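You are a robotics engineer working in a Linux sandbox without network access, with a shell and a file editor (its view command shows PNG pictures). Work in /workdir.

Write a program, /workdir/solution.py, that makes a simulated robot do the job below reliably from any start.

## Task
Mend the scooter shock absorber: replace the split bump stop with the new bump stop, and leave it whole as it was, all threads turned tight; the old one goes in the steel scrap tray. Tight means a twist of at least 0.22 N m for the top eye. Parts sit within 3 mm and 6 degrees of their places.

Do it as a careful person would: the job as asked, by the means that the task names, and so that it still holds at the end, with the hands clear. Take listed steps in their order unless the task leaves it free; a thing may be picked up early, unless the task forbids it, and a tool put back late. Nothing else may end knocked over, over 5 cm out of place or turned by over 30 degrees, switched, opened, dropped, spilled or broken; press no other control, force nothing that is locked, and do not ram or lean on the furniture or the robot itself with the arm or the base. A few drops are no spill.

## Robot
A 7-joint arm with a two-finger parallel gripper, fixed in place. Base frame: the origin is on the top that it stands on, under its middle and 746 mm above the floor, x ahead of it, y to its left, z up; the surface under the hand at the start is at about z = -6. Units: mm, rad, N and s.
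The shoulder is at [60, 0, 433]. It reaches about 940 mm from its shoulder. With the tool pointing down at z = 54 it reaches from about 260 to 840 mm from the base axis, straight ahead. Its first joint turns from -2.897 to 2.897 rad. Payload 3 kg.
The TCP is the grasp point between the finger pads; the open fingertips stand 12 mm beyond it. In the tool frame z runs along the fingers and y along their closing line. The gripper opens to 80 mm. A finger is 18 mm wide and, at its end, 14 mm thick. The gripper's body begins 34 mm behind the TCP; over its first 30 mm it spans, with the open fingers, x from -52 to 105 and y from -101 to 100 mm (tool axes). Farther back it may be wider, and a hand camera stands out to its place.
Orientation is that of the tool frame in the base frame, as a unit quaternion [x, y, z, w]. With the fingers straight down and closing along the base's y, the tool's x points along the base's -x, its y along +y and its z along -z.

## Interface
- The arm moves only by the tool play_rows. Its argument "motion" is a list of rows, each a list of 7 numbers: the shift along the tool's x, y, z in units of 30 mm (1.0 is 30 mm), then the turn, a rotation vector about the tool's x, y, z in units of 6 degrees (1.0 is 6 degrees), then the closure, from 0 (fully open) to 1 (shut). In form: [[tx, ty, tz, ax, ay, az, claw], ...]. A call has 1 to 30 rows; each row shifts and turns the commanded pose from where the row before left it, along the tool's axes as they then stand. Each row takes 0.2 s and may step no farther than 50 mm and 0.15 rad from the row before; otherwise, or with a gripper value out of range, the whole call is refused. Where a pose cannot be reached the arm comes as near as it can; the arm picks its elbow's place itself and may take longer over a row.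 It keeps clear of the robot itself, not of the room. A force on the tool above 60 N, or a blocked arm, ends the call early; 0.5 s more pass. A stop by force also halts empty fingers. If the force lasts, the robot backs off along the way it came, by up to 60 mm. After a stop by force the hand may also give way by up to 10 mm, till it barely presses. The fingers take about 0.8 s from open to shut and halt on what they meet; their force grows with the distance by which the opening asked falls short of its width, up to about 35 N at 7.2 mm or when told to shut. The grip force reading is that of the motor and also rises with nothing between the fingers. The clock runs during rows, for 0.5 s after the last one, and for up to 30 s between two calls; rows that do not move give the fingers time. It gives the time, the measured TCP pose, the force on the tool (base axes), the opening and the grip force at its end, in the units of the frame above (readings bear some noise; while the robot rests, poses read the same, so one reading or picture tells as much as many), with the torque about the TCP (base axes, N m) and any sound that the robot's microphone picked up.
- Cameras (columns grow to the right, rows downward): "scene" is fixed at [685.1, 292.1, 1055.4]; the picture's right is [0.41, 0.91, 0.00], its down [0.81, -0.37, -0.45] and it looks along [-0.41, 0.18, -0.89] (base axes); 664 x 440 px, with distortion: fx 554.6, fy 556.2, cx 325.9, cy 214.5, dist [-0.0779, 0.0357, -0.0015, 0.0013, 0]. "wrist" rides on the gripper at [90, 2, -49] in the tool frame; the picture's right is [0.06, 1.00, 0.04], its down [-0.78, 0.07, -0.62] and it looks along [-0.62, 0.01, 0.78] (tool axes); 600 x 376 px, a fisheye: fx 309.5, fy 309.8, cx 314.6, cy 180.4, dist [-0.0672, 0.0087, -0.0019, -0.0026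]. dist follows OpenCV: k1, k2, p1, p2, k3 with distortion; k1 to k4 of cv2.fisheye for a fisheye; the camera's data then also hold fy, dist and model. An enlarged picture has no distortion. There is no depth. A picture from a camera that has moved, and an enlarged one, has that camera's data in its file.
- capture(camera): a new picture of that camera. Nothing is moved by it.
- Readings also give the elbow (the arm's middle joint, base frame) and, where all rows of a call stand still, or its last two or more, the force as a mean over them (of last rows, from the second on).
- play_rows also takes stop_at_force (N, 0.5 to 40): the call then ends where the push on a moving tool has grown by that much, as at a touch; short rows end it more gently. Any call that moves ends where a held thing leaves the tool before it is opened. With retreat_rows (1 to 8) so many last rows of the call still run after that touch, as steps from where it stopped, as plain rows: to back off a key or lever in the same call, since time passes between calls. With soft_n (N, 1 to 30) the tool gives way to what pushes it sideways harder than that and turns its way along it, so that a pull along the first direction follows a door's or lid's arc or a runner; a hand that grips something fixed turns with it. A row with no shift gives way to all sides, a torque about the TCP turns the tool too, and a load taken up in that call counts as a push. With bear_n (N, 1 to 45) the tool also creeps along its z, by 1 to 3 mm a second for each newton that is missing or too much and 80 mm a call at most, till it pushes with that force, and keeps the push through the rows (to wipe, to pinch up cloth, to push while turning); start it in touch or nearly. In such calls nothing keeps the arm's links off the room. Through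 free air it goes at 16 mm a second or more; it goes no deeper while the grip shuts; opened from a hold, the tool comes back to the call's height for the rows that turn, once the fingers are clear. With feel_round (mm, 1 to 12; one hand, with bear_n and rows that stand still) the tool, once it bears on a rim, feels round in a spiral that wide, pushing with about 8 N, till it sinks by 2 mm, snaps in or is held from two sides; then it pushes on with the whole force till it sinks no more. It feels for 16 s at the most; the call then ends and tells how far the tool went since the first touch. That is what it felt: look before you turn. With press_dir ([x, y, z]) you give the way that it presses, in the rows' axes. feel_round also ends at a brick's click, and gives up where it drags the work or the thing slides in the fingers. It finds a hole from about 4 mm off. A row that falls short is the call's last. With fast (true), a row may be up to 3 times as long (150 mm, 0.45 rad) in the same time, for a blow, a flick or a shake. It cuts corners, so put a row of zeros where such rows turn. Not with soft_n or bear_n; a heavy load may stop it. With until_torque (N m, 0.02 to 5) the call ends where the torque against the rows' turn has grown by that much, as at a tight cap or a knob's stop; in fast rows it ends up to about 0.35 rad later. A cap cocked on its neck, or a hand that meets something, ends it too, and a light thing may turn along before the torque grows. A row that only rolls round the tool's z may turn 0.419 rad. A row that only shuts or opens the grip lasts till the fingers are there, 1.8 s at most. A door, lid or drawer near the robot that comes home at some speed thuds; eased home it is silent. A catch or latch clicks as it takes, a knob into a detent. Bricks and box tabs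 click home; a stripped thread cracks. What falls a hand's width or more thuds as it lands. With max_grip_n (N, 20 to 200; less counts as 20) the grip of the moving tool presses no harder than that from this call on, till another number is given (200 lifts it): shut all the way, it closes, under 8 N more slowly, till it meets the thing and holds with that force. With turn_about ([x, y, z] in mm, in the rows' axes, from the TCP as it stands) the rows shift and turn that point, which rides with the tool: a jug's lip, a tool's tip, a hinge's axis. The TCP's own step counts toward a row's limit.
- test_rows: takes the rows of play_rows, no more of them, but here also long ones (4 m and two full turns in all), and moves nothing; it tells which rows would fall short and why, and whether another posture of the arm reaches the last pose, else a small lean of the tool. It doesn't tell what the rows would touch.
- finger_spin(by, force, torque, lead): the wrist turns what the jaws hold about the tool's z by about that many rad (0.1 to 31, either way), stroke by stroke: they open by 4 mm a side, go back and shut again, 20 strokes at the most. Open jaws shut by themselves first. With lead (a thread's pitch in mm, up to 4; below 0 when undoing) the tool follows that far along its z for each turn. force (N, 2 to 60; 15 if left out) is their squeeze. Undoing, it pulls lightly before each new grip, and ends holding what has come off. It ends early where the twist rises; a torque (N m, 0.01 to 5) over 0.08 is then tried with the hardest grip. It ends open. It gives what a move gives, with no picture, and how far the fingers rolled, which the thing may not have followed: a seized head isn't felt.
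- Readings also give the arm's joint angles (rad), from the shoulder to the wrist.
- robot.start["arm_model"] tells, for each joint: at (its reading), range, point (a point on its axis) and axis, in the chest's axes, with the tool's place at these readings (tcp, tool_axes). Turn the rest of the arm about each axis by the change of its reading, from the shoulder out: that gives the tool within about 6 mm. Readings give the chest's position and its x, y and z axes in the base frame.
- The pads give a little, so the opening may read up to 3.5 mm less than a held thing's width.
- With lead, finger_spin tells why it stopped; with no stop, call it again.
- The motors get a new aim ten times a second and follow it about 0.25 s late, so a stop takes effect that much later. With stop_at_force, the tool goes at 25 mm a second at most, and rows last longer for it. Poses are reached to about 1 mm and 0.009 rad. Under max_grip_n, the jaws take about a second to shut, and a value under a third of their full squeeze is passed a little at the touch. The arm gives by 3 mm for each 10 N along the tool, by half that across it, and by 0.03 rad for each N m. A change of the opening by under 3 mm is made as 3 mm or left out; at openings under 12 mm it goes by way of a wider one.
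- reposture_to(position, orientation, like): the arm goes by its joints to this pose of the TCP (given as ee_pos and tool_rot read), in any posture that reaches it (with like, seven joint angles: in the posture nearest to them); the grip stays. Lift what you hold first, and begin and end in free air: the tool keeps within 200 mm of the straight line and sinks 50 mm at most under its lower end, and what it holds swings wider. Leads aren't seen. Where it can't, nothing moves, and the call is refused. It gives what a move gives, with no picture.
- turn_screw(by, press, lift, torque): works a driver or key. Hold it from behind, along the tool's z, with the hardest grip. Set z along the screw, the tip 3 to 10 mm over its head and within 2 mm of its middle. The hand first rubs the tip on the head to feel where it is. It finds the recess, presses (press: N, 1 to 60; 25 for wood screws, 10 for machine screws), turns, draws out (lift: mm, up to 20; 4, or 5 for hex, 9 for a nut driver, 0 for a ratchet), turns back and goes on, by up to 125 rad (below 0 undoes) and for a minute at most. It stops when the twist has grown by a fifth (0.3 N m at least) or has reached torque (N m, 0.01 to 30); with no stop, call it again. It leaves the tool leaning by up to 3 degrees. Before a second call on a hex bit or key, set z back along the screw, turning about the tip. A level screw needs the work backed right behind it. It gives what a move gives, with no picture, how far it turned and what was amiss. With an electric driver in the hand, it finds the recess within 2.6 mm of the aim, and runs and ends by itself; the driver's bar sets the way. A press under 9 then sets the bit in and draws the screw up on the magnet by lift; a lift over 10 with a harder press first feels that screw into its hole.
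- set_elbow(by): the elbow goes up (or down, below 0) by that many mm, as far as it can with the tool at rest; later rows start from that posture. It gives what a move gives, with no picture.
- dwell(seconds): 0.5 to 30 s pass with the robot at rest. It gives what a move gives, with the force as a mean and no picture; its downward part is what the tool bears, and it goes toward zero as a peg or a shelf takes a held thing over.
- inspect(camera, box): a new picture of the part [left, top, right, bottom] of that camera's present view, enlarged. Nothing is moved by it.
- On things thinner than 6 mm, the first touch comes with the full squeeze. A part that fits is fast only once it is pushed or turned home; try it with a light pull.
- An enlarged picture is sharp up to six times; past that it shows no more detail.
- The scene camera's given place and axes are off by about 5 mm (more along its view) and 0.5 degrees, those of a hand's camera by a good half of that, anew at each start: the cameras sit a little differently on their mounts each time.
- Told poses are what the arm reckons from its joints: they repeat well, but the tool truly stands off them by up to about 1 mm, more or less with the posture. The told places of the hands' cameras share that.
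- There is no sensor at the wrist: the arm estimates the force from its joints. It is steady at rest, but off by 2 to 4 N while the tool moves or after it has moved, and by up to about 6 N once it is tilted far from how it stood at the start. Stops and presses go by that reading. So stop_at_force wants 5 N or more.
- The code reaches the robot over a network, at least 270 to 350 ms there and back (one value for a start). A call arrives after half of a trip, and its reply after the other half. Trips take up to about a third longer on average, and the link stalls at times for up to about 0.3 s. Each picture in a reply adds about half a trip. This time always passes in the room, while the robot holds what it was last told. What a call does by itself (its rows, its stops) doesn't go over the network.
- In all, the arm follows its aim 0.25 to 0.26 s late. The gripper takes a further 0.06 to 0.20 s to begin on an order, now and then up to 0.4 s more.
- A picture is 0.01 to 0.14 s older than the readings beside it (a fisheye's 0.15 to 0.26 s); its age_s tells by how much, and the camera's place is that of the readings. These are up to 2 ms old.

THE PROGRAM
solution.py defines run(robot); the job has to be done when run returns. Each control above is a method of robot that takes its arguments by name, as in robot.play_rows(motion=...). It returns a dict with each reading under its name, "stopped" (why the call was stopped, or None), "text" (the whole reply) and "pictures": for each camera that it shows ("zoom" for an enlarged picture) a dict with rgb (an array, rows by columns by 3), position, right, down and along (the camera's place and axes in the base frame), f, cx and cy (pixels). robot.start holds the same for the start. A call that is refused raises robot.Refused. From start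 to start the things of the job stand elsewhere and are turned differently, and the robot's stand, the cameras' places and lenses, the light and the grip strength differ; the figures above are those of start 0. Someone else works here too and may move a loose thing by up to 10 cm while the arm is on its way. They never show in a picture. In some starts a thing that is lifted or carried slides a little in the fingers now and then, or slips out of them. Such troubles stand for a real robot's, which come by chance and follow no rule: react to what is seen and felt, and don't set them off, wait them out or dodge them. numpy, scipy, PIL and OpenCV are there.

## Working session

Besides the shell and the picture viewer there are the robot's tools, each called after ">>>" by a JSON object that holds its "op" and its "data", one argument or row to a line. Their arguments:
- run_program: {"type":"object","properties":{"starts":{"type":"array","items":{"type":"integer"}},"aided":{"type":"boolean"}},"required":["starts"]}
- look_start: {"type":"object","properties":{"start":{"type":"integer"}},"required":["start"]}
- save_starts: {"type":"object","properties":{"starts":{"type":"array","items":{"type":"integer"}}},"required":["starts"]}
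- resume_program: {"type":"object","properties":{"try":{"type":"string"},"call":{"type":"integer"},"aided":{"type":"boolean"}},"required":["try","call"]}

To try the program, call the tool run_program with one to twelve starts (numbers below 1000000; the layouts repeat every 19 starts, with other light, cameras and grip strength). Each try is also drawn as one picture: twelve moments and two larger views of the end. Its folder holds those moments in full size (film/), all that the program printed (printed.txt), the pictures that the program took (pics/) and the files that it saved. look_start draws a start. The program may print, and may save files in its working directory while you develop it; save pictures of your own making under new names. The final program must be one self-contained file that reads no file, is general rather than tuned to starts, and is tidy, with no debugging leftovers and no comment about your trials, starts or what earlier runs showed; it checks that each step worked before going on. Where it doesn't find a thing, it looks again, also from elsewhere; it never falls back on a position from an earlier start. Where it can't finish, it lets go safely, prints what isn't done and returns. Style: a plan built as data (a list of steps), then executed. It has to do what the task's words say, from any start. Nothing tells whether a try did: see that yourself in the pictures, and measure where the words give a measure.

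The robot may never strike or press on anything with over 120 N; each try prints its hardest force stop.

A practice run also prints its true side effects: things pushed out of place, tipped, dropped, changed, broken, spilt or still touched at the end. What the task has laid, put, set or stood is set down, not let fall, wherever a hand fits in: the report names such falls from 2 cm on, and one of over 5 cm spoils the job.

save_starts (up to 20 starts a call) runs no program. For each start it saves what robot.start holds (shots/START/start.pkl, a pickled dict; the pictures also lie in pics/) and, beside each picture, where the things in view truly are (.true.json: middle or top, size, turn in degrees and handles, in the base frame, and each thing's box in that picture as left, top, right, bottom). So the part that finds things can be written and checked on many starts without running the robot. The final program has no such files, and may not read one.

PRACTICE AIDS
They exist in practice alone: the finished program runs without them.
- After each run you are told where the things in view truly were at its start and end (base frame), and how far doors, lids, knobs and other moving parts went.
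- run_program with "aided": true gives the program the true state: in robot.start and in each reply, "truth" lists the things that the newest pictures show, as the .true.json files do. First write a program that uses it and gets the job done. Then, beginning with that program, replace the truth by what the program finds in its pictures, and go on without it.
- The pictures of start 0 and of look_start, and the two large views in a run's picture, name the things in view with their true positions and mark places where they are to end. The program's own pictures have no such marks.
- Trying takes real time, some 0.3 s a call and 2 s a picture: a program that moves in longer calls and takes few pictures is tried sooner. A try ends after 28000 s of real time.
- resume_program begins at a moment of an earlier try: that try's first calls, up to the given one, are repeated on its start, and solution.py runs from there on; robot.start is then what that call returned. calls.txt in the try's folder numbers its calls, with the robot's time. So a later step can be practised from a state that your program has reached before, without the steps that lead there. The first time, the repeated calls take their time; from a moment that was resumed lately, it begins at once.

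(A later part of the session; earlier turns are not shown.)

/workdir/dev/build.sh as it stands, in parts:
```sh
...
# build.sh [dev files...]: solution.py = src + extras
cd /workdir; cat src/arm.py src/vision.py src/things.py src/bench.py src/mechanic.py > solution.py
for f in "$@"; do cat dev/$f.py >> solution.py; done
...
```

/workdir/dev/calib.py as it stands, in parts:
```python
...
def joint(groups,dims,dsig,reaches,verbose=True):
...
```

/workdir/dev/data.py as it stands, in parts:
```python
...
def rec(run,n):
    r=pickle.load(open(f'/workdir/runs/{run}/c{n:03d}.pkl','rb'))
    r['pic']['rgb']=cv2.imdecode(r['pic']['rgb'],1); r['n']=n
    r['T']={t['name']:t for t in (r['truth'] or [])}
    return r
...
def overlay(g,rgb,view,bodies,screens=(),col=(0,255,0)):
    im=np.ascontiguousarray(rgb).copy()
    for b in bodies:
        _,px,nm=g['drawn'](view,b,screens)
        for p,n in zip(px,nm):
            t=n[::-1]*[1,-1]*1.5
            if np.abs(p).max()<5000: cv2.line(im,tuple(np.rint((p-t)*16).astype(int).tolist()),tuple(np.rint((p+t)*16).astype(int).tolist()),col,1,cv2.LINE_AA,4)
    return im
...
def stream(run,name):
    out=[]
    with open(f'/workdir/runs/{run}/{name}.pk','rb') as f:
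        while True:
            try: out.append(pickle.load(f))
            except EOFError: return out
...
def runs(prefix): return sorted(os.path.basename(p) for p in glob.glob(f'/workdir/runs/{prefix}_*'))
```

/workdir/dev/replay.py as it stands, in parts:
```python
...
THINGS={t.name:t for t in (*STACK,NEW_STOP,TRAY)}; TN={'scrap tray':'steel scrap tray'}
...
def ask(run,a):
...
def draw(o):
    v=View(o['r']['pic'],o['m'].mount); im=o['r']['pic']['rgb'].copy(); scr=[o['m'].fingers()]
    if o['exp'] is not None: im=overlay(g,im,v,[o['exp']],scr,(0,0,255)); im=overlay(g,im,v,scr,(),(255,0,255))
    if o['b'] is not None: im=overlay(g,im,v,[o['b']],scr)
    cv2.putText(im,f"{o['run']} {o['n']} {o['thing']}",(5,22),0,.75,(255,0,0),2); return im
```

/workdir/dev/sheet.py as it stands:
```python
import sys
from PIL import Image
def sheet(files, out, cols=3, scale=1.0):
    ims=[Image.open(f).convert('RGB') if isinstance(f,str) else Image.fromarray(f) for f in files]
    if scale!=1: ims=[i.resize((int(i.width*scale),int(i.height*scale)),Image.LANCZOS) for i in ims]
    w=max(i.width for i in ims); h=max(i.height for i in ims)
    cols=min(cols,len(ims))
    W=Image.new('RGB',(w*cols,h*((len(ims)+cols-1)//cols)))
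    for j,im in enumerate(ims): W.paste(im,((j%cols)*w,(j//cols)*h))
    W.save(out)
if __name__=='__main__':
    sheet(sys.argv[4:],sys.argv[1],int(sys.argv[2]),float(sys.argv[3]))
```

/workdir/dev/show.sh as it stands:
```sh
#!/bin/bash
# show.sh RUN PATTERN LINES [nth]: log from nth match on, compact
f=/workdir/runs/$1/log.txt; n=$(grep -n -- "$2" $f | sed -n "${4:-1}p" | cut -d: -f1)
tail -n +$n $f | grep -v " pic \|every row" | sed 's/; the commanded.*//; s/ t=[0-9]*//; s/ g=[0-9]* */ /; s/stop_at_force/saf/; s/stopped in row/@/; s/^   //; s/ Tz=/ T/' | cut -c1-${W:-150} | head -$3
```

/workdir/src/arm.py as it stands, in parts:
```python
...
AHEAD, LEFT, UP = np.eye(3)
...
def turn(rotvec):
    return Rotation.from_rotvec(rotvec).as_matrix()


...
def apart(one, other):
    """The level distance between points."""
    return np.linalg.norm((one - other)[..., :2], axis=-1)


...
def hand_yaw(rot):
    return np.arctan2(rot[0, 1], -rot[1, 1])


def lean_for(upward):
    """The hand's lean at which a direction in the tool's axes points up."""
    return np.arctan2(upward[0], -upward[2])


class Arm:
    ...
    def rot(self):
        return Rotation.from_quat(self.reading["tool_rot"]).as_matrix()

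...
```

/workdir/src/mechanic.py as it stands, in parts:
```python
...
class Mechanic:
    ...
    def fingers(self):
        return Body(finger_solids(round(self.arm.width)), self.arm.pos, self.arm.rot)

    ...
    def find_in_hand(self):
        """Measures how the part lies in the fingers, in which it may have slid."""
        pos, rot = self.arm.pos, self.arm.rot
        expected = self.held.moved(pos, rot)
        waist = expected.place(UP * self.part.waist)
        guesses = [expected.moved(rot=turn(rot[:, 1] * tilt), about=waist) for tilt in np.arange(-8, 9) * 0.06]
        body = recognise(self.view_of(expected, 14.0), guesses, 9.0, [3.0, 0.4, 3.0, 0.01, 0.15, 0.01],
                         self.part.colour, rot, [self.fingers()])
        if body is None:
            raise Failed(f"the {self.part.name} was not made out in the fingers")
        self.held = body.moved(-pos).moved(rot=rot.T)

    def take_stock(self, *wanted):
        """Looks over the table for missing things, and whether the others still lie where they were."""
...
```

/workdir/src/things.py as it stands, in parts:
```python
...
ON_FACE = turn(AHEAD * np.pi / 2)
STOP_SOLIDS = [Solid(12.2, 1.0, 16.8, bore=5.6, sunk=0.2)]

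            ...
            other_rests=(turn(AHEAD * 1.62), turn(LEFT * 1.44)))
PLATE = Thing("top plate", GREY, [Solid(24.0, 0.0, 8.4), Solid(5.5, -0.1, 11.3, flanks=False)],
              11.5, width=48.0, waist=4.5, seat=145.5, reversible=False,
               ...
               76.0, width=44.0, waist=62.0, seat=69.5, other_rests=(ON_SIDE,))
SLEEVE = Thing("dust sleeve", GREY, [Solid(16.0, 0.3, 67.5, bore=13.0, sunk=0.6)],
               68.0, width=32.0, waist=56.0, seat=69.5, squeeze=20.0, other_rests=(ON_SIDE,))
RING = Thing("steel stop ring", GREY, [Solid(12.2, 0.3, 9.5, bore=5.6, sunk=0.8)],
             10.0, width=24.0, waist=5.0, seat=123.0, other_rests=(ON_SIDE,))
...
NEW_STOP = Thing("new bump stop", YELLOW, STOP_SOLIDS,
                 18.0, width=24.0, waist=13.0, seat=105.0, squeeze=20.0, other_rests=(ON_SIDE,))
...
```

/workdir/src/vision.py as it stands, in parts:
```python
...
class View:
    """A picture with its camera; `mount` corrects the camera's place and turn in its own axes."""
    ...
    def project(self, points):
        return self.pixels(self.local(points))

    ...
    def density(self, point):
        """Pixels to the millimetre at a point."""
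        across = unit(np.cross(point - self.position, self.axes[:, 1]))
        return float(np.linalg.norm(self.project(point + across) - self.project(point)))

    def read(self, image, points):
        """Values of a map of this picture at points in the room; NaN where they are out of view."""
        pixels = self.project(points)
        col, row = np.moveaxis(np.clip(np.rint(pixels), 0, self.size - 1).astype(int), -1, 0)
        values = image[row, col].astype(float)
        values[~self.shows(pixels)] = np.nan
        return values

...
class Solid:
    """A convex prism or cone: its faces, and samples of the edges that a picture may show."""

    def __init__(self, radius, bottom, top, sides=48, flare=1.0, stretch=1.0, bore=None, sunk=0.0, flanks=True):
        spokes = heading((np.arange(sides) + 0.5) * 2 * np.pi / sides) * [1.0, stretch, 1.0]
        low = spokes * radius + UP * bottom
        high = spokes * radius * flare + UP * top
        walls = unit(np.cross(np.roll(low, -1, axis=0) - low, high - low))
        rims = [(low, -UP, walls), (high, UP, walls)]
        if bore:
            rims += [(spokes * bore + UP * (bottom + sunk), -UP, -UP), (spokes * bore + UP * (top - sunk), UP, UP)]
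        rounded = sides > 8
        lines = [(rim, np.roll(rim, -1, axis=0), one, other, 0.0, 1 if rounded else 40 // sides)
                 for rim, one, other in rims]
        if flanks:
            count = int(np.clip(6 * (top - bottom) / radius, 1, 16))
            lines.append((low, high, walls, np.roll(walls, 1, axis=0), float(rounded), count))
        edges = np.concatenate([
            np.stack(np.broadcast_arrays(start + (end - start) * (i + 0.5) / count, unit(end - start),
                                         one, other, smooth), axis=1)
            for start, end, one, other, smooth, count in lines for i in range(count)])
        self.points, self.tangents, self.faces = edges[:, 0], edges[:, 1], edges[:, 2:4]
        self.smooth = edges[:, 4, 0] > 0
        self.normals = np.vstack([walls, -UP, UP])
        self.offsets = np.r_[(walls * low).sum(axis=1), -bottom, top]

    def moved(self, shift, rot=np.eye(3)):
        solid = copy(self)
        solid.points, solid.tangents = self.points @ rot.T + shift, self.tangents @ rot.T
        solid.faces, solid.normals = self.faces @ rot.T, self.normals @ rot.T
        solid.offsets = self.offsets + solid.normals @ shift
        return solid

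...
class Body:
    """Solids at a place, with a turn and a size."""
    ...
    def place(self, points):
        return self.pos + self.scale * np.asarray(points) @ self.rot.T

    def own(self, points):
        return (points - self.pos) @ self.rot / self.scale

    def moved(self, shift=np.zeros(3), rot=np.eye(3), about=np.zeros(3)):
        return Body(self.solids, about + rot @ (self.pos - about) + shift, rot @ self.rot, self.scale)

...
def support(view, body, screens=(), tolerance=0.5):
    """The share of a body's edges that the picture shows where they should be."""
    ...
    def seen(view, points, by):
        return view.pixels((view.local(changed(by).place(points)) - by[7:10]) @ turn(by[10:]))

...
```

```bash
cd /workdir/dev && cat > t7.py <<'E'
from replay import *
ims=[]
for run in runs('012'):
    for a in stream(run,'asks'):
        if a['tag']=='HAND' and a['thing']=='new bump stop':
            ims.append(rec(run,a['n'])['pic']['rgb']); break
for run in runs('012')[:3]:
    for a in stream(run,'asks'):
        if a['tag']=='HAND' and a['thing']=='steel stop ring':
            ims.append(rec(run,a['n'])['pic']['rgb']); break
print([i.shape for i in ims]); sheet(ims[:8],'/workdir/dev/a.png',4,0.8)
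E
rm -f a.png; python3 t7.py
```

```text
[(600, 600, 3), (600, 600, 3), (600, 600, 3), (600, 600, 3), (600, 600, 3), (600, 600, 3), (600, 600, 3)]
```

View /workdir/dev/a.png

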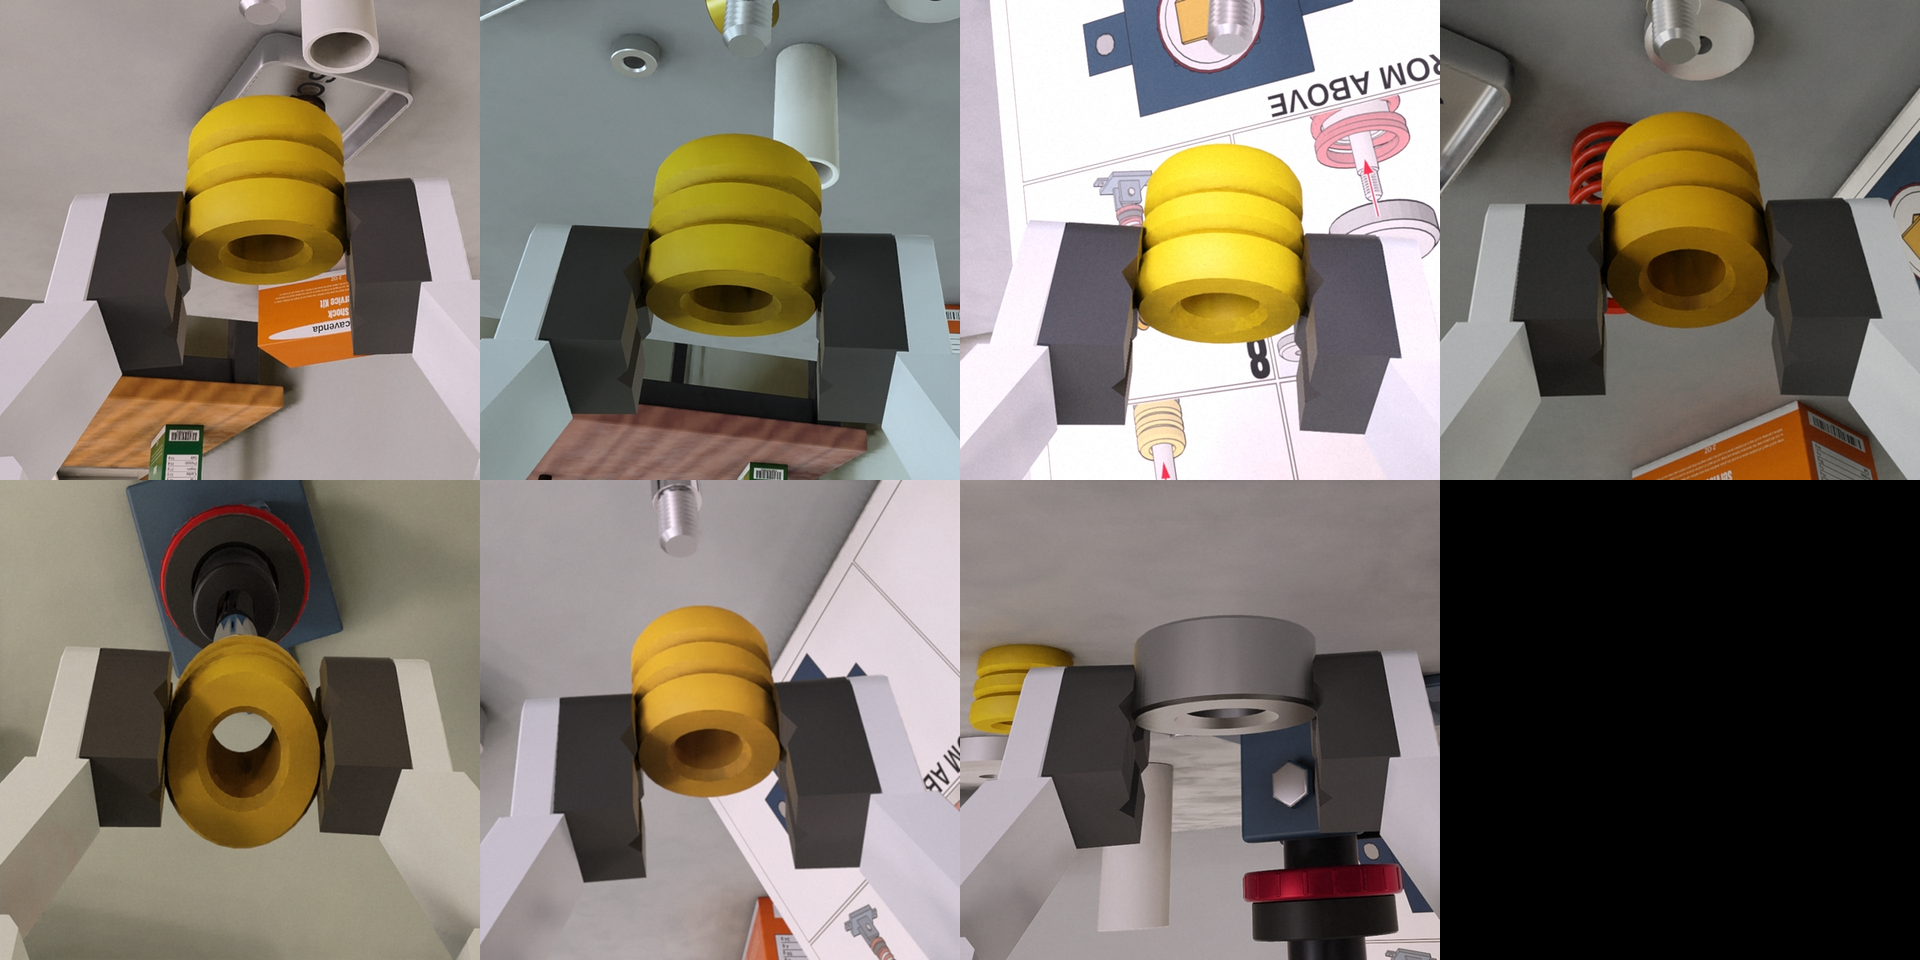

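```bash
cd /workdir/dev && W=170 ./show.sh 012_start16 "STEP fit the new" 24; cat > t8.py <<'E'
from replay import *
from calib import joint
import calib
name=sys.argv[1]; th=THINGS[name]
M={
'new bump stop':(lambda d:[Solid(d['r'],d['a'],d['b']),Solid(d['r'],d['c'],2*d['m']-d['c']),Solid(d['r'],2*d['m']-d['b'],2*d['m']-d['a']),Solid(d['e'],d['f'],2*d['m']-d['f'],bore=d['bore'],sunk=d['sunk'],flanks=False)],dict(r=12.2,a=1.2,b=5.0,c=7.0,m=9.0,e=7.0,f=0.0,bore=5.6,sunk=1.0),dict(m=0)),
'steel stop ring':(lambda d:[Solid(d['r'],d['a'],2*d['m']-d['a']),Solid(d['e'],d['f'],2*d['m']-d['f'],bore=d['bore'],sunk=d['sunk'],flanks=False)],dict(r=12.2,a=.4,m=5.0,e=7.0,f=0.0,bore=5.6,sunk=1.0),dict(m=0)),
}[name]
groups=[]
for run in runs('012'):
    for a in stream(run,'asks'):
        if a['thing']!=name: continue
        o=ask(run,a)
        if o['t'] is None or o['t']['tilt']>1: continue
        v=View(o['r']['pic'],o['m'].mount); c=np.array(o['t']['centre'])
        if v.density(c)<4: continue
        s=o['m'].bench.scale; p=c-UP*s*th.height/2
        if o['b'] is not None and o['dt']<3: p=o['b'].place(UP*th.height/2)-UP*s*th.height/2
        def bodies(d,x,p=p,s=s,m=o['m']): return [(Body(M[0](d),p+x[:3],turn(np.r_[x[3:5],0]),s),[m.fingers(),m.bench.rod])]
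        groups.append(dict(views=[o['r']['pic']],bodies=bodies,mount=lambda x,m=o['m']:m.mount,x=np.zeros(5),sig=np.array([1,1,1,.01,.01]),tag=(run,a['n'],a['tag']),o=o))
print(len(groups))
d=joint(groups,M[1],{k:0 for k in M[1]},[2,1.5,1,.6])
d=joint(groups,M[1],M[2],[.8,.6,.4,.3,.3,.25])
ims=[]
for G in groups:
    if G['tag'][2]!='x':
        b,scr=G['bodies'](d,G['x'])[0]; v=View(G['views'][0],G['mount'](0)); im=overlay(g,G['views'][0]['rgb'],v,[b],scr)
        c=v.project(b.middle).astype(int); h=int(20*v.density(b.middle)); im=np.pad(im,((h,h),(h,h),(0,0)))[c[1]:c[1]+2*h,c[0]:c[0]+2*h]
        ims.append(cv2.resize(im,(380,380))); print(G['tag'][2],round(support(v,b,scr),2),end=' ')
sheet(ims[:5],f'/workdir/dev/{sys.argv[2]}.png',5,1)
E
(python3 t8.py "new bump stop" b > /tmp/o1 &  python3 t8.py "steel stop ring" c > /tmp/o2; wait); cat /tmp/o1 /tmp/o2; rm -f a.png; python3 sheet.py a.png 1 1 b.png c.png
```

```text
# STEP fit the new bump stop call 192 free_run 21.01662267971146
# > take new bump stop
# CHOSE [453.1,10.4,17.6] twist 1.83 lean -0.2 open 45 room 12
194 [30] p=[451.8,10.5,86.2] y=-73.6 tl=11.2 F=[-1.1,0.9,-0.9] T0.02 w=44.9 
195 [3] p=[451.2,11.4,57.9] y=-73.5 tl=11.2 F=[-1.3,-0.8,-1.2] T0.03 w=44.9 
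# TABLE new bump stop err [0.1,0.2,0.7] yaw 3.2 tilt 0.0 (0.89, 1.0) true [454,8,4] yaw -28 tilt 0
# CHOSE [454.1,8.2,17.6] twist 1.83 lean -0.2 open 45 room 10
198 [6] p=[452.8,8.9,36.7] y=-74.0 tl=11.2 F=[-1.0,0.1,-0.2] T0.2 w=44.9 
199 [3] saf=10 p=[453.0,8.9,32.2] y=-74.1 tl=11.2 F=[0.2,0.6,-1.1] T0.21 w=44.9 
200 [3] saf=10 p=[454.1,7.4,26.1] y=-73.5 tl=11.9 F=[-0.3,1.9,-0.8] T0.09 w=44.9 
201 [2] saf=10 p=[454.2,9.2,21.5] y=-74.2 tl=11.2 F=[-1.0,1.1,-2.2] T0.0 w=44.9 
202 [2] saf=10 p=[454.3,8.9,17.3] y=-74.2 tl=11.2 F=[-1.3,0.3,-1.1] T0.05 w=44.9 
203 [1] max_grip_n=20.0 p=[454.3,9.0,17.3] y=-74.2 tl=11.2 F=[-1.4,0.4,-1.1] T0.06 w=23.0 
# > lift
204 [4] saf=25 p=[453.9,9.0,32.4] y=-74.0 tl=11.2 F=[-0.7,0.2,-1.1] T-0.04 w=23.0 
# > put_on_rod
# CHOSE [393.9,87.2,138.9] twist 0.0 lean -0.2 open 39 room 72
206 [30] p=[393.1,87.5,217.4] y=-165.1 tl=11.1 F=[-1.3,0.9,-0.2] T0.1 w=23.0 
207 [1] p=[393.2,87.4,217.5] y=-165.1 tl=11.1 F=[-1.3,0.8,-0.3] T0.11 w=23.0 
# HAND[11.2,-2.2,-3.6]-20.5 new bump stop err [-8.1,-4.1,1.6] yaw -87.0 tilt 20.6 (0.69, 0.82) true [393,87,204] yaw -119 tilt 0
209 [13] p=[395.9,90.6,217.0] y=-165.3 tl=31.4 F=[-0.3,-0.6,-2.0] T0.27 w=23.0 
210 [3] saf=10 p=[395.9,90.6,209.6] y=-165.3 tl=31.4 F=[-0.1,0.6,-0.6] T0.25 w=23.0 
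211 [2] saf=10 p=[397.2,90.0,205.3] y=-165.4 tl=32.1 F=[-1.8,0.3,-0.7] T0.25 w=23.0 
212 [3] saf=10 p=[397.4,90.4,199.7] y=-165.3 tl=31.7 F=[-0.8,0.6,-0.9] T0.25 w=23.0 
21
median res mm 0.158 
median res mm 0.055 r=12.20±0.02 a=1.36±0.03 b=5.02±0.02 c=7.45±0.02 e=6.70±0.01 f=-0.12±0.03 bore=5.45±0.01 sunk=1.22±0.02
TABLE 0.93 TABLE 0.86 HAND 0.64 ROD 0.79 TABLE 0.9 HAND 0.72 HAND 0.72 TABLE 0.89 HAND 0.57 ROD 0.85 TABLE 0.92 HAND 0.71 ROD 0.8 TABLE 0.89 TABLE 0.91 HAND 0.81 ROD 0.8 TABLE 0.75 TABLE 0.9 HAND 0.71 ROD 0.82 34
median res mm 0.119 
median res mm 0.022 r=12.19±0.02 a=0.48±0.01 e=6.72±0.01 f=0.02±0.02 bore=5.60±1.00 sunk=1.00±1.00
ROD 1.0 ROD 1.0 HAND 0.94 TABLE 0.98 TABLE 0.98 HAND 0.96 ROD 0.99 ROD 0.99 HAND 0.99 TABLE 0.99 ROD 1.0 HAND 0.96 TABLE 0.98 TABLE 0.97 HAND 0.95 ROD 0.99 ROD 0.99 HAND 0.94 TABLE 0.91 TABLE 0.91 HAND 0.83 ROD 0.96 ROD 0.99 HAND 0.95 TABLE 0.97 TABLE 0.96 HAND 0.95 ROD 0.99 ROD 0.97 HAND 0.89 TABLE 0.98 TABLE 0.97 HAND 0.92 ROD 0.99 
```

View /workdir/dev/a.png

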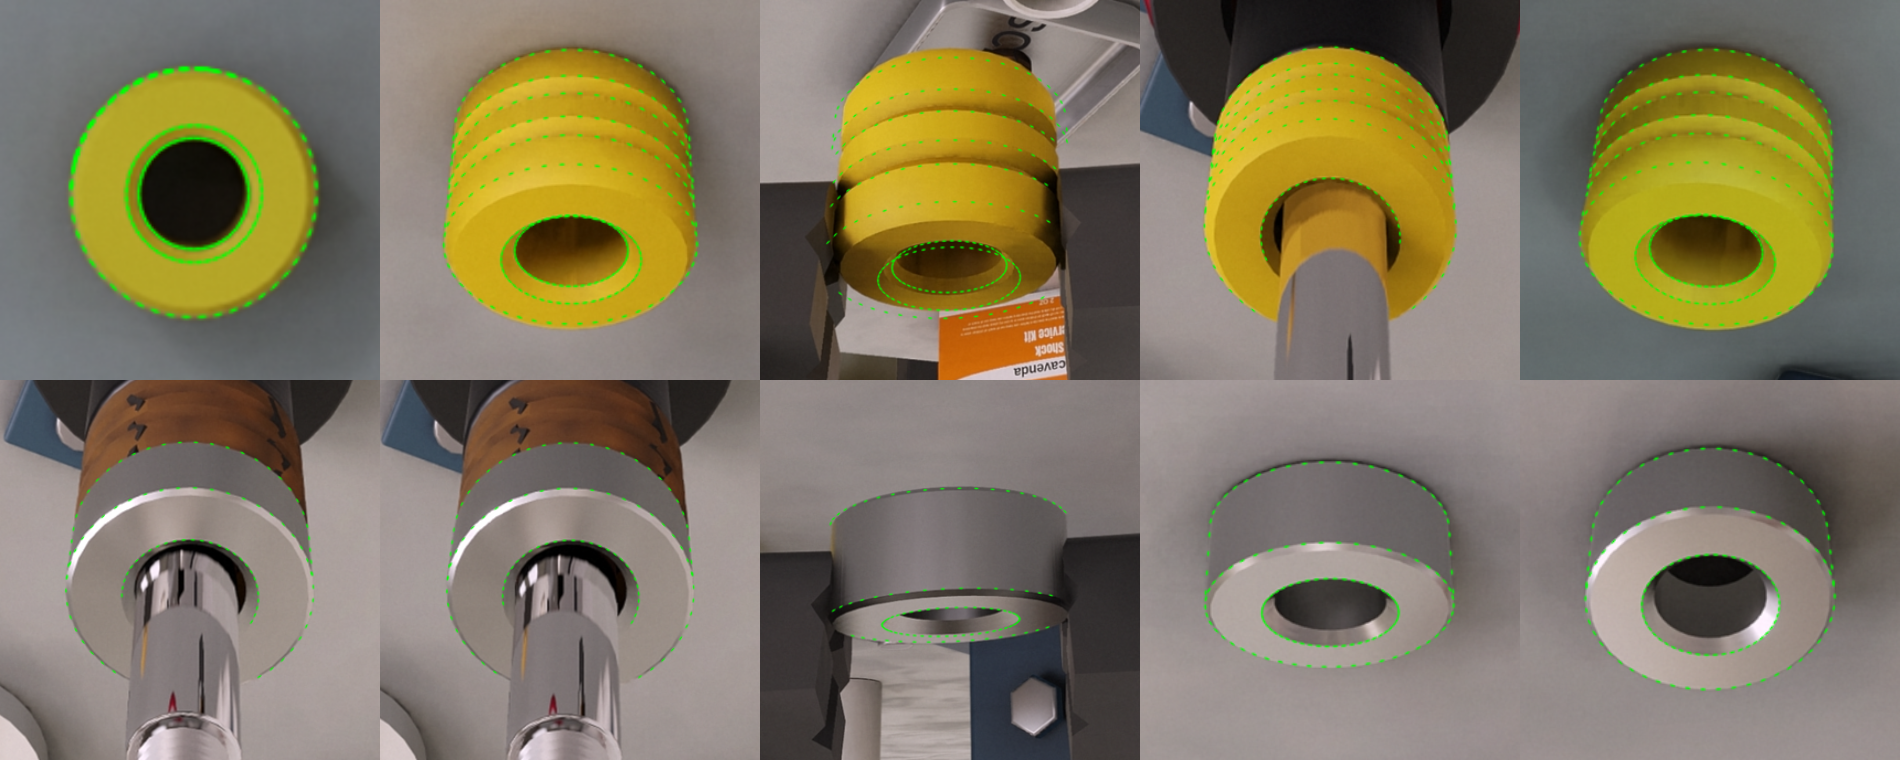

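```bash
cd /workdir/dev && cat > t7.py <<'E'
from replay import *
from collections import defaultdict
D=defaultdict(list)
for run in runs('012'):
    s=float(re.search(r'scale ([\d.]+)',open(f'/workdir/runs/{run}/log.txt').read())[1]); seen=set()
    for a in stream(run,'asks'):
        if a['tag']=='HAND' and a['thing'] not in seen:
            seen.add(a['thing']); r=rec(run,a['n']); D[a['thing']].append(round(r['width']/s,1))
            if a['thing']=='new bump stop': print(run,'hand lean',round(lean_for(Rotation.from_quat(r['quat']).as_matrix()[2]),2),'true tilt',r['T'][a['thing']]['tilt'])
for k,v in D.items(): print(k,v)
import scipy; print(scipy.__version__)
E
python3 t7.py
```

```text
012_start1 hand lean -0.21 true tilt 0
012_start16 hand lean -0.19 true tilt 0
012_start2 hand lean -0.19 true tilt 0
012_start3 hand lean 0.0 true tilt 0
012_start4 hand lean 0.7 true tilt 0
012_start8 hand lean -0.0 true tilt 0
top eye [19.8, 19.7, 19.6, 20.0, 20.0, 20.1]
top plate [46.8, 47.3, 46.6, 46.6, 47.2, 46.1]
coil spring [43.9, 42.2, 43.8, 43.9, 43.1, 42.9]
dust sleeve [31.5, 30.5, 30.5, 31.4, 30.8, 30.9]
steel stop ring [22.7, 23.4, 22.9, 23.5, 23.4, 22.9]
new bump stop [22.4, 22.2, 22.0, 21.0, 20.8, 20.5]
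1.16.1
```

```bash
cd /workdir/dev && python3 - <<'E'
s=open('t8.py').read()
s=s.replace("""Solid(d['e'],d['f'],2*d['m']-d['f'],bore=d['bore'],sunk=d['sunk'],flanks=False)],dict(r=12.2,a=1.2,b=5.0,c=7.0,m=9.0,e=7.0,f=0.0,bore=5.6,sunk=1.0),dict(m=0)),""",
"""Solid(d['e'],d['f'],2*d['m']-d['f'],bore=d['bore'],flanks=False)],dict(r=12.2,a=1.36,b=5.0,c=7.4,m=9.0,e=11.0,f=0.0,bore=6.7),dict(m=0)),
'dust sleeve':(lambda d:[Solid(d['r'],d['a'],68-d['a']),Solid(d['e'],d['f'],68-d['f'],flanks=False)],dict(r=16.,a=.5,e=13.7,f=0.),{}),
'top plate':(lambda d:[Solid(d['r'],d['a'],d['b']),Solid(d['e'],0,d['f'],flanks=False)],dict(r=24.,a=.2,b=8.4,e=5.5,f=11.3),dict(a=.2)),""")
s=s.replace("def bodies(d,x,p=p,s=s,m=o['m']): return [(Body(M[0](d),p+x[:3],turn(np.r_[x[3:5],0]),s),","def bodies(d,x,p=p,s=s,m=o['m']): return [(Body(M[0](d),p+x[:3],turn(np.r_[x[3:5],0])@turn(UP*hand_yaw(m.arm.rot))@np.diag([1+x[5],1+x[6],1+x[7]]),s),")
s=s.replace("x=np.zeros(5),sig=np.array([1,1,1,.01,.01])","x=np.r_[np.zeros(5),np.array([.06,-.06,0])*(a['tag']=='HAND')*(th is NEW_STOP)],sig=np.array([1,1,1,.005,.005]+[.04 if a['tag']=='HAND' and th in(NEW_STOP,SLEEVE) else 1e-4]*3)")
s=s.replace("if G['tag'][2]!='x':","if G['tag'][2]=='HAND':").replace("print(G['tag'][2],round(support(v,b,scr),2),end=' ')","print(round(support(v,b,scr),2),G['x'][5:]*100,round(100*G['o']['r']['width']/th.width/b.scale-100,1),(b.place(UP*th.height/2)-G['o']['t']['centre'])@G['o']['m'].arm.rot)")
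open('t8.py','w').write(s)
E
(python3 t8.py "new bump stop" b > /tmp/o1 &  (python3 t8.py "dust sleeve" c > /tmp/o2; python3 t8.py "top plate" d > /tmp/o3); wait); cat /tmp/o1 /tmp/o2 /tmp/o3; rm -f a.png; python3 sheet.py a.png 1 0.9 b.png c.png d.png
```

```text
21
median res mm 0.091 
median res mm 0.029 r=12.23±0.02 a=1.40±0.03 b=5.00±0.02 c=7.58±0.01 e=11.23±0.02 f=-0.05±0.03 bore=6.75±0.01
0.86 [ 1.6 -6.8 -1. ] -7.4 [0.2 0.2 0.8]
0.82 [ 0.1 -5.7 -0.5] -7.9 [-0.1  0.6  0.5]
0.79 [ 2.5 -0.3 -0.9] -5.1 [ 0.3 -0.2  0.3]
0.84 [-0.8 -8.5  0.4] -8.8 [-0.9 -0.1 -0.3]
0.86 [ -0.1 -10.7   0.2] -13.0 [-0.5  0.9  0.2]
0.87 [  0.5 -12.   10.3] -13.7 [ 1.1 -0.   0.1]
0.86 [  0.2 -10.8  -0.4] -15.1 [-0.4  0.2  0.4]
31
median res mm 0.072 
median res mm 0.026 r=16.03±0.02 a=0.60±0.07 e=13.91±0.02 f=0.10±0.07
0.89 [0.8 0.4 0.2] -2.1 [-0.6  0.2  0.7]
0.88 [ 1.3  0.4 -0.1] -4.5 [-0.6  0.5  0.4]
0.93 [0.7 0.3 0.2] -5.1 [0.2 1.  0.8]
0.91 [-2.1 -0.   1.3] -5.1 [-2.5  0.7 -0. ]
0.88 [1.4 0.3 0.2] -3.8 [-2.1  0.2  0.4]
0.8 [0.8 0.2 0.4] -2.5 [ 0.4 -0.3 -0.1]
0.89 [0.4 0.4 0.4] -2.5 [-0.1  0.5  0.6]
0.94 [-0.1  0.1  0.4] -4.3 [ 0.4 -0.3  0.5]
0.91 [0.4 0.3 0.3] -3.1 [-0.  -0.2 -0.2]
0.93 [-0.2  0.3  0.7] -4.0 [-0.1 -0.4  0.2]
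0.83 [0.2 0.5 0.8] -4.7 [-0.1 -0.3  0.2]
33
median res mm 0.07 
median res mm 0.021 r=24.04±0.04 a=0.10±0.15 b=8.61±0.15 e=5.50±0.01 f=11.16±0.15
0.83 [ 0.  0. -0.] -3.0 [-0.2  0.   0.7]
0.69 [ 0. -0. -0.] -2.1 [0.3 0.6 1.1]
0.87 [ 0. -0.  0.] -3.5 [-1.   1.2 -0.5]
0.87 [0. 0. 0.] -6.7 [-2.  -0.4 -0.7]
0.81 [ 0. -0. -0.] -3.4 [ 0.2  0.2 -0. ]
0.87 [-0.  0.  0.] -3.8 [-0.5  0.1 -0.1]
0.82 [0. 0. 0.] -2.2 [ 0.3 -0.1 -0.1]
0.87 [0. 0. 0.] -1.6 [-0.4  0.4 -0.4]
0.78 [ 0. -0.  0.] -4.5 [-0.6  0.2 -0.5]
0.87 [0. 0. 0.] -6.3 [-0.3 -0.   0.6]
```

View /workdir/dev/a.png

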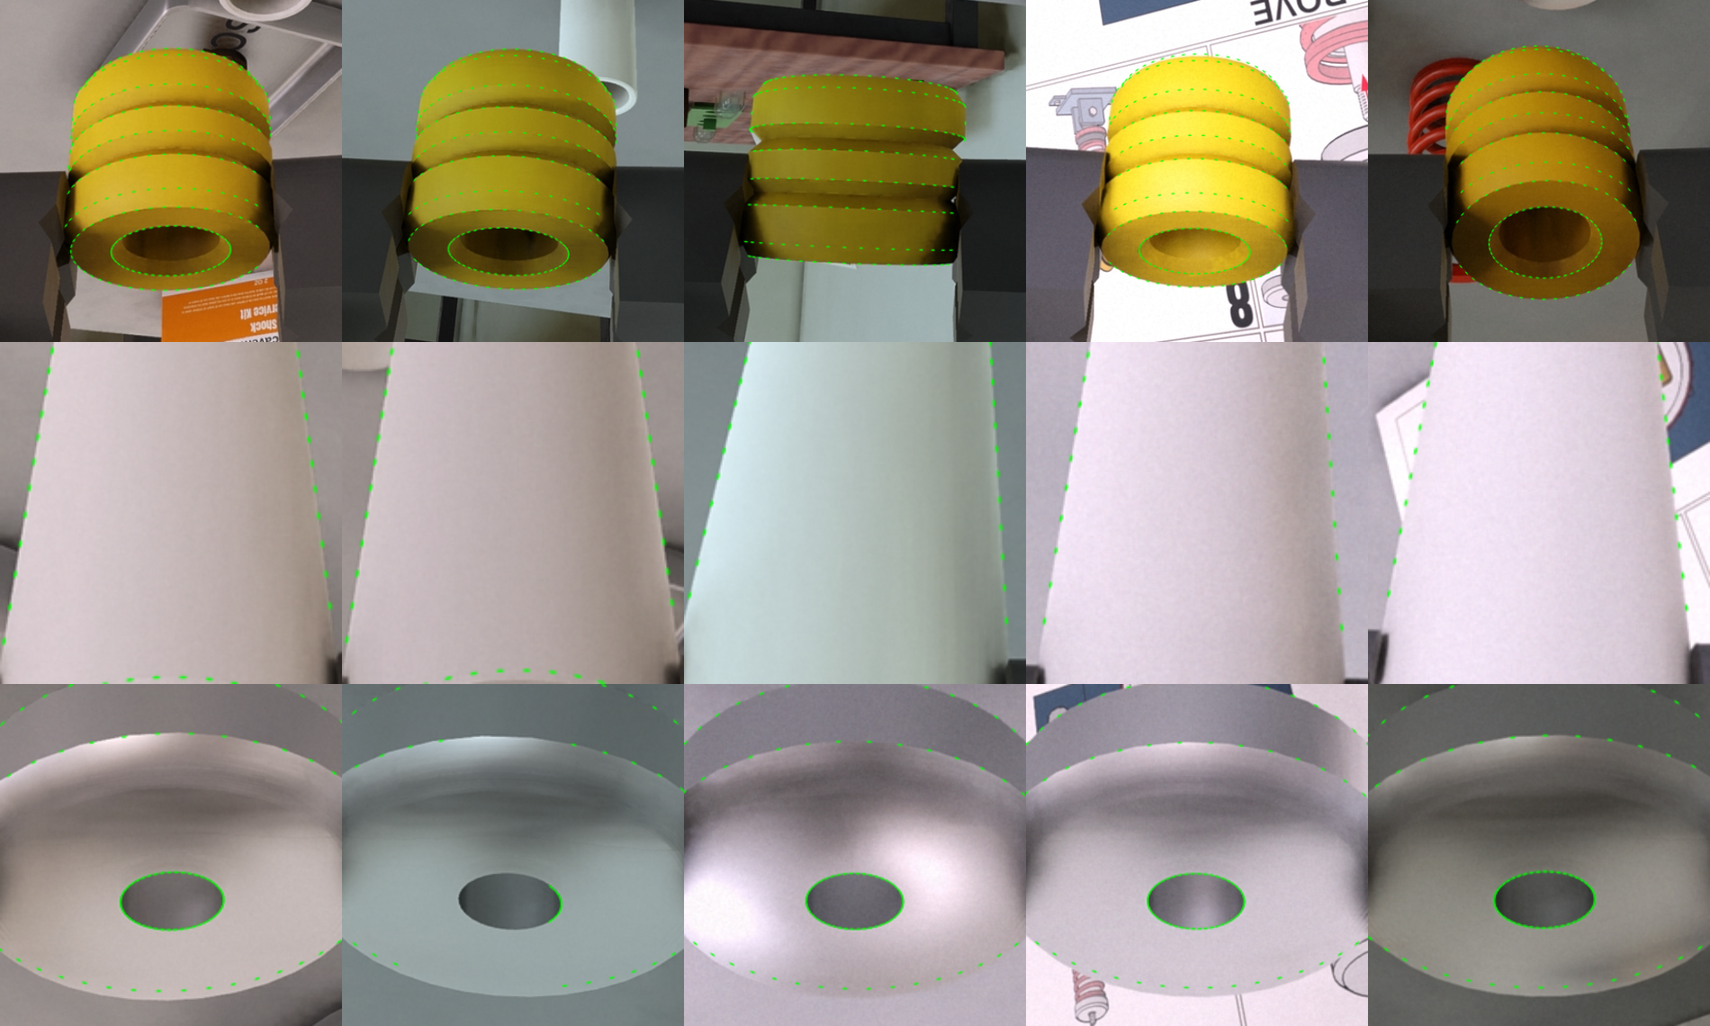

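```bash
cd /workdir && python3 - <<'E'
import re
def sub(f,a,b,n=1):
    s=open(f).read(); assert s.count(a)>=1,(f,a); open(f,'w').write(s.replace(a,b) if n==0 else s.replace(a,b,n))
T='src/things.py'
sub(T,"STOP_SOLIDS = [Solid(12.2, 1.0, 16.8, bore=5.6, sunk=0.2)]","STOP_SOLIDS = [Solid(12.2, 1.4, 5.0), Solid(12.2, 7.6, 10.4), Solid(12.2, 13.0, 16.6),\n               Solid(11.2, 0.0, 18.0, bore=6.75, flanks=False)]")
sub(T,"[Solid(24.0, 0.0, 8.4), Solid(5.5, -0.1, 11.3, flanks=False)]","[Solid(24.0, 0.1, 8.6), Solid(5.5, 0.0, 11.2, flanks=False)]")
sub(T,"[Solid(16.0, 0.3, 67.5, bore=13.0, sunk=0.6)]","[Solid(16.0, 0.6, 67.4), Solid(13.9, 0.1, 67.9, flanks=False)]")
sub(T,"[Solid(12.2, 0.3, 9.5, bore=5.6, sunk=0.8)]","[Solid(12.2, 0.5, 9.5), Solid(6.7, 0.0, 10.0, flanks=False)]")
V='src/vision.py'
sub(V,"bore=None, sunk=0.0, flanks=True","bore=None, flanks=True")
sub(V,"[(spokes * bore + UP * (bottom + sunk), -UP, -UP), (spokes * bore + UP * (top - sunk), UP, UP)]","[(spokes * bore + UP * bottom, -UP, -UP), (spokes * bore + UP * top, UP, UP)]")
sub(V,"return (points - self.pos) @ self.rot / self.scale","return (points - self.pos) @ np.linalg.inv(self.rot).T / self.scale")
M='src/mechanic.py'
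sub(M,'''        pos, rot = self.arm.pos, self.arm.rot
        expected = self.held.moved(pos, rot)
        waist''','''        pos, rot, strain = self.arm.pos, self.arm.rot, np.ones(3)
        if self.part.solids is STOP_SOLIDS:
            strain[1] = (self.arm.width + 0.5) / (self.part.width * self.bench.scale)
        expected = self.held.moved(pos, rot * strain)
        waist''')
sub(M,"self.held = body.moved(-pos).moved(rot=rot.T)\n\n    def take_stock","self.held = body.moved(-pos).moved(rot=(rot / strain).T)\n\n    def take_stock")
E
cd dev; cat > t6.py <<'E'
"""t6.py PREFIX [tags] : refit all recorded asks, print stats, sheet of bad ones"""
from replay import *
from multiprocessing import Pool
from collections import defaultdict
def one(run):
    out=[]
    for a in stream(run,'asks'):
        if len(sys.argv)>2 and not re.search(sys.argv[2],a['tag']+' '+a['thing']): continue
        if not os.path.exists(f"/workdir/runs/{run}/c{a['n']:03d}.pkl"): continue
        o=ask(run,a); t=o['t']; B=o['m'].bench
        there=t is not None and (a['tag']=='HAND' or a['tag']=='ROD' and apart(np.array(t['centre']),B.tip)<15 or a['tag']=='TABLE' and apart(np.array(t['centre']),a['extra'])<20)
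        bad=(o['b'] is None and there) or (o['b'] is not None and (t is None or o['dt']>4 or np.linalg.norm(o['err'])>(9 if a['thing']=='scrap tray' else 3.9)))
        out.append((run,a['n'],a['tag'],a['thing'],o['err'],o['dt'],bad,draw(o) if bad else None,t and (t['centre'],t['tilt'])))
    return out
cv2.setNumThreads(1)
R=sum(Pool(2).map(one,sum([runs(p) for p in sys.argv[1].split(',')],[]),1),[])
D=defaultdict(list)
for r in R:
    if r[6]: print('BAD',*r[:6],r[8])
    elif r[4] is not None: D[r[2],r[3]].append(np.r_[r[4],r[5]])
for k in sorted(D): v=np.array(D[k]); print(*k,len(v),'mean',v.mean(0),'max',np.abs(v).max(0))
ims=[r[7] for r in R if r[6]]
if ims: sheet(ims[:15],'/workdir/dev/a.png',5,0.62)
E
rm -f a.png; export OMP_NUM_THREADS=1 OPENBLAS_NUM_THREADS=1; time python3 t6.py 012 | grep -v "HAND top eye \["
```

```text
BAD 012_start1 86 ROD top plate [0.2 0.1 3.7] 179.8107185001897 ([259.0, 435.0, 157.0], 0)
BAD 012_start1 101 ROD top plate [-0.4  0.2  3.4] 179.75571518283635 ([259.0, 435.0, 157.0], 0)
BAD 012_start1 137 TABLE coil spring None None ([240.0, 292.0, 38.0], 0)
BAD 012_start1 216 TABLE split bump stop [-2.9  0.3  3.5] 0.0 ([380.0, 720.0, 12.0], 0)
BAD 012_start1 297 TABLE split bump stop [-2.4 -0.3  3.5] 0.0 ([380.0, 720.0, 12.0], 0)
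BAD 012_start1 307 TABLE split bump stop [-1.7 -0.7  3.5] 8.537736462515939e-07 ([380.0, 720.0, 12.0], 0)
BAD 012_start1 317 TABLE split bump stop [-2.1 -0.2  3.5] 0.0 ([380.0, 720.0, 12.0], 0)
BAD 012_start1 321 TABLE coil spring None None ([240.0, 292.0, 38.0], 0)
BAD 012_start1 327 TABLE split bump stop [-1.8 -0.4  3.5] 0.0 ([380.0, 720.0, 12.0], 0)
BAD 012_start1 337 TABLE split bump stop [-2.5 -0.3  3.5] 0.0 ([380.0, 720.0, 12.0], 0)
BAD 012_start1 359 TABLE split bump stop [-2.1 -0.2  3.5] 8.537736462515939e-07 ([380.0, 720.0, 12.0], 0)
BAD 012_start1 363 TABLE coil spring None None ([240.0, 292.0, 38.0], 0)
BAD 012_start1 369 TABLE split bump stop [-2.  -0.2  3.5] 0.0 ([380.0, 720.0, 12.0], 0)
BAD 012_start1 379 TABLE split bump stop [-2.2 -0.4  3.5] 0.0 ([380.0, 720.0, 12.0], 0)
BAD 012_start1 383 TABLE coil spring None None ([240.0, 292.0, 38.0], 0)
BAD 012_start1 389 TABLE split bump stop [-2.  -0.3  3.5] 0.0 ([380.0, 720.0, 12.0], 0)
BAD 012_start1 395 TABLE coil spring None None ([240.0, 292.0, 38.0], 0)
BAD 012_start1 401 TABLE split bump stop [-2.1 -0.5  3.5] 0.0 ([380.0, 720.0, 12.0], 0)
BAD 012_start1 411 TABLE split bump stop [-1.7 -0.3  3.5] 0.0 ([380.0, 720.0, 12.0], 0)
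BAD 012_start1 421 TABLE split bump stop [-2.2 -0.5  3.5] 0.0 ([380.0, 720.0, 12.0], 0)
BAD 012_start1 431 TABLE split bump stop [-2.3 -0.4  3.5] 0.0 ([380.0, 720.0, 12.0], 0)
BAD 012_start1 441 TABLE split bump stop [-1.7 -0.2  3.5] 0.0 ([380.0, 720.0, 12.0], 0)
BAD 012_start1 463 TABLE split bump stop [-1.7 -0.3  3.5] 8.537736462515939e-07 ([380.0, 720.0, 12.0], 0)
BAD 012_start1 473 TABLE split bump stop [-1.6 -0.1  3.5] 0.0 ([380.0, 720.0, 12.0], 0)
BAD 012_start1 483 TABLE split bump stop [-1.7 -0.2  3.5] 0.0 ([380.0, 720.0, 12.0], 0)
BAD 012_start1 493 TABLE split bump stop [-1.9 -0.2  3.5] 8.537736462515939e-07 ([380.0, 720.0, 12.0], 0)
BAD 012_start16 99 ROD top plate [0.7 0.  3.5] 179.7889358754364 ([394.0, 87.0, 151.0], 0)
BAD 012_start16 129 HAND coil spring None None ([393.0, -101.0, 47.0], 1)
BAD 012_start16 192 TABLE split bump stop None None ([552.0, -39.0, 7.0], 0)
BAD 012_start16 258 TABLE split bump stop [-0.2  1.2  3.8] 0.0 ([552.0, -39.0, 7.0], 0)
BAD 012_start2 205 TABLE split bump stop [-5.7  0.4  4.4] 8.537736462515939e-07 ([322.0, 394.0, 5.0], 0)
BAD 012_start2 498 TABLE split bump stop [-0.7 -1.4  4.4] 0.0 ([322.0, 394.0, 5.0], 0)
BAD 012_start3 122 ROD top plate [0.  0.2 2.9] 179.84192151437836 ([175.0, 408.0, 144.0], 0)
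BAD 012_start3 137 ROD top plate [-0.1  0.5  2.5] 179.80254614130988 ([175.0, 408.0, 144.0], 0)
BAD 012_start3 231 TABLE split bump stop None None ([361.0, 534.0, 3.0], 0)
BAD 012_start3 350 ROD top plate [ 0.  -0.1  3.1] 179.79869225636736 ([175.0, 408.0, 144.0], 0)
BAD 012_start4 194 TABLE split bump stop None None ([514.0, 324.0, 5.0], 0)
BAD 012_start8 195 TABLE split bump stop [-3.  -0.9  4.6] 0.0 ([495.0, 599.0, 10.0], 0)
BAD 012_start8 458 TABLE scrap tray [-19.2  -2.    1.5] 0.0 ([493.0, 594.0, 10.0], 0)
BAD 012_start8 459 TABLE split bump stop None None ([495.0, 599.0, 10.0], 0)
HAND coil spring 9 mean [-0.7  0.1  0.4  0.3] max [3.1 0.6 0.9 0.6]
HAND dust sleeve 11 mean [-0.1  0.1 -0.1  0.3] max [2.1 1.  1.  0.4]
HAND new bump stop 9 mean [-0.1  0.4 -0.   0.5] max [1.5 1.4 1.2 1.2]
HAND steel stop ring 11 mean [0.1 0.2 0.  0.4] max [1.6 1.6 0.8 0.7]
HAND top eye 8 mean [-0.3 -0.4 -1.1  1. ] max [2.1 1.2 1.9 3.4]
HAND top plate 10 mean [-0.9  0.2  0.2  1.4] max [2.9 1.2 1.6 2.7]
ROD coil spring 10 mean [-0.3  0.1  1.1  0.1] max [1.9 0.5 1.9 0.3]
ROD dust sleeve 11 mean [-0.2  0.   0.4  0.1] max [1.9 0.4 1.  0.3]
ROD new bump stop 5 mean [-0.2  0.2  0.   0.2] max [1.5 0.7 0.7 0.2]
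ROD split bump stop 6 mean [-0.   0.3  0.   0.1] max [1.1 1.1 0.9 0.2]
ROD steel stop ring 12 mean [-0.   0.4  0.2  0.2] max [1.1 1.  1.1 0.3]
ROD top eye 25 mean [-0.2  0.1 -0.3  0.3] max [1.7 0.5 1.2 1. ]
ROD top plate 7 mean [-0.3  0.2  0.   0.3] max [1.4 0.8 0.5 0.5]
TABLE coil spring 46 mean [-0.3  0.8 -0.5  0. ] max [3.3 1.6 1.1 0. ]
TABLE dust sleeve 12 mean [-0.2  0.6  0.4  0. ] max [2.5 2.7 1.  0. ]
TABLE new bump stop 17 mean [-0.   0.5  0.   0. ] max [1.9 2.3 0.9 0. ]
TABLE scrap tray 37 mean [ 0.1 -1.3  0.1  0. ] max [7.6 5.4 2.  0. ]
TABLE split bump stop 2 mean [-1.5 -0.4  3.5  0. ] max [1.5 0.5 3.5 0. ]
TABLE steel stop ring 12 mean [-0.3  0.7  0.5  0. ] max [2.9 3.1 1.4 0. ]
TABLE top eye 35 mean [-0.7  0.7 -0.3  0. ] max [2.3 2.6 0.6 0.2]
TABLE top plate 32 mean [-0.6  0.6  0.1  0. ] max [1.7 2.9 0.6 0. ]
real	0m41.790s
user	1m15.925s
sys	0m1.823s
```

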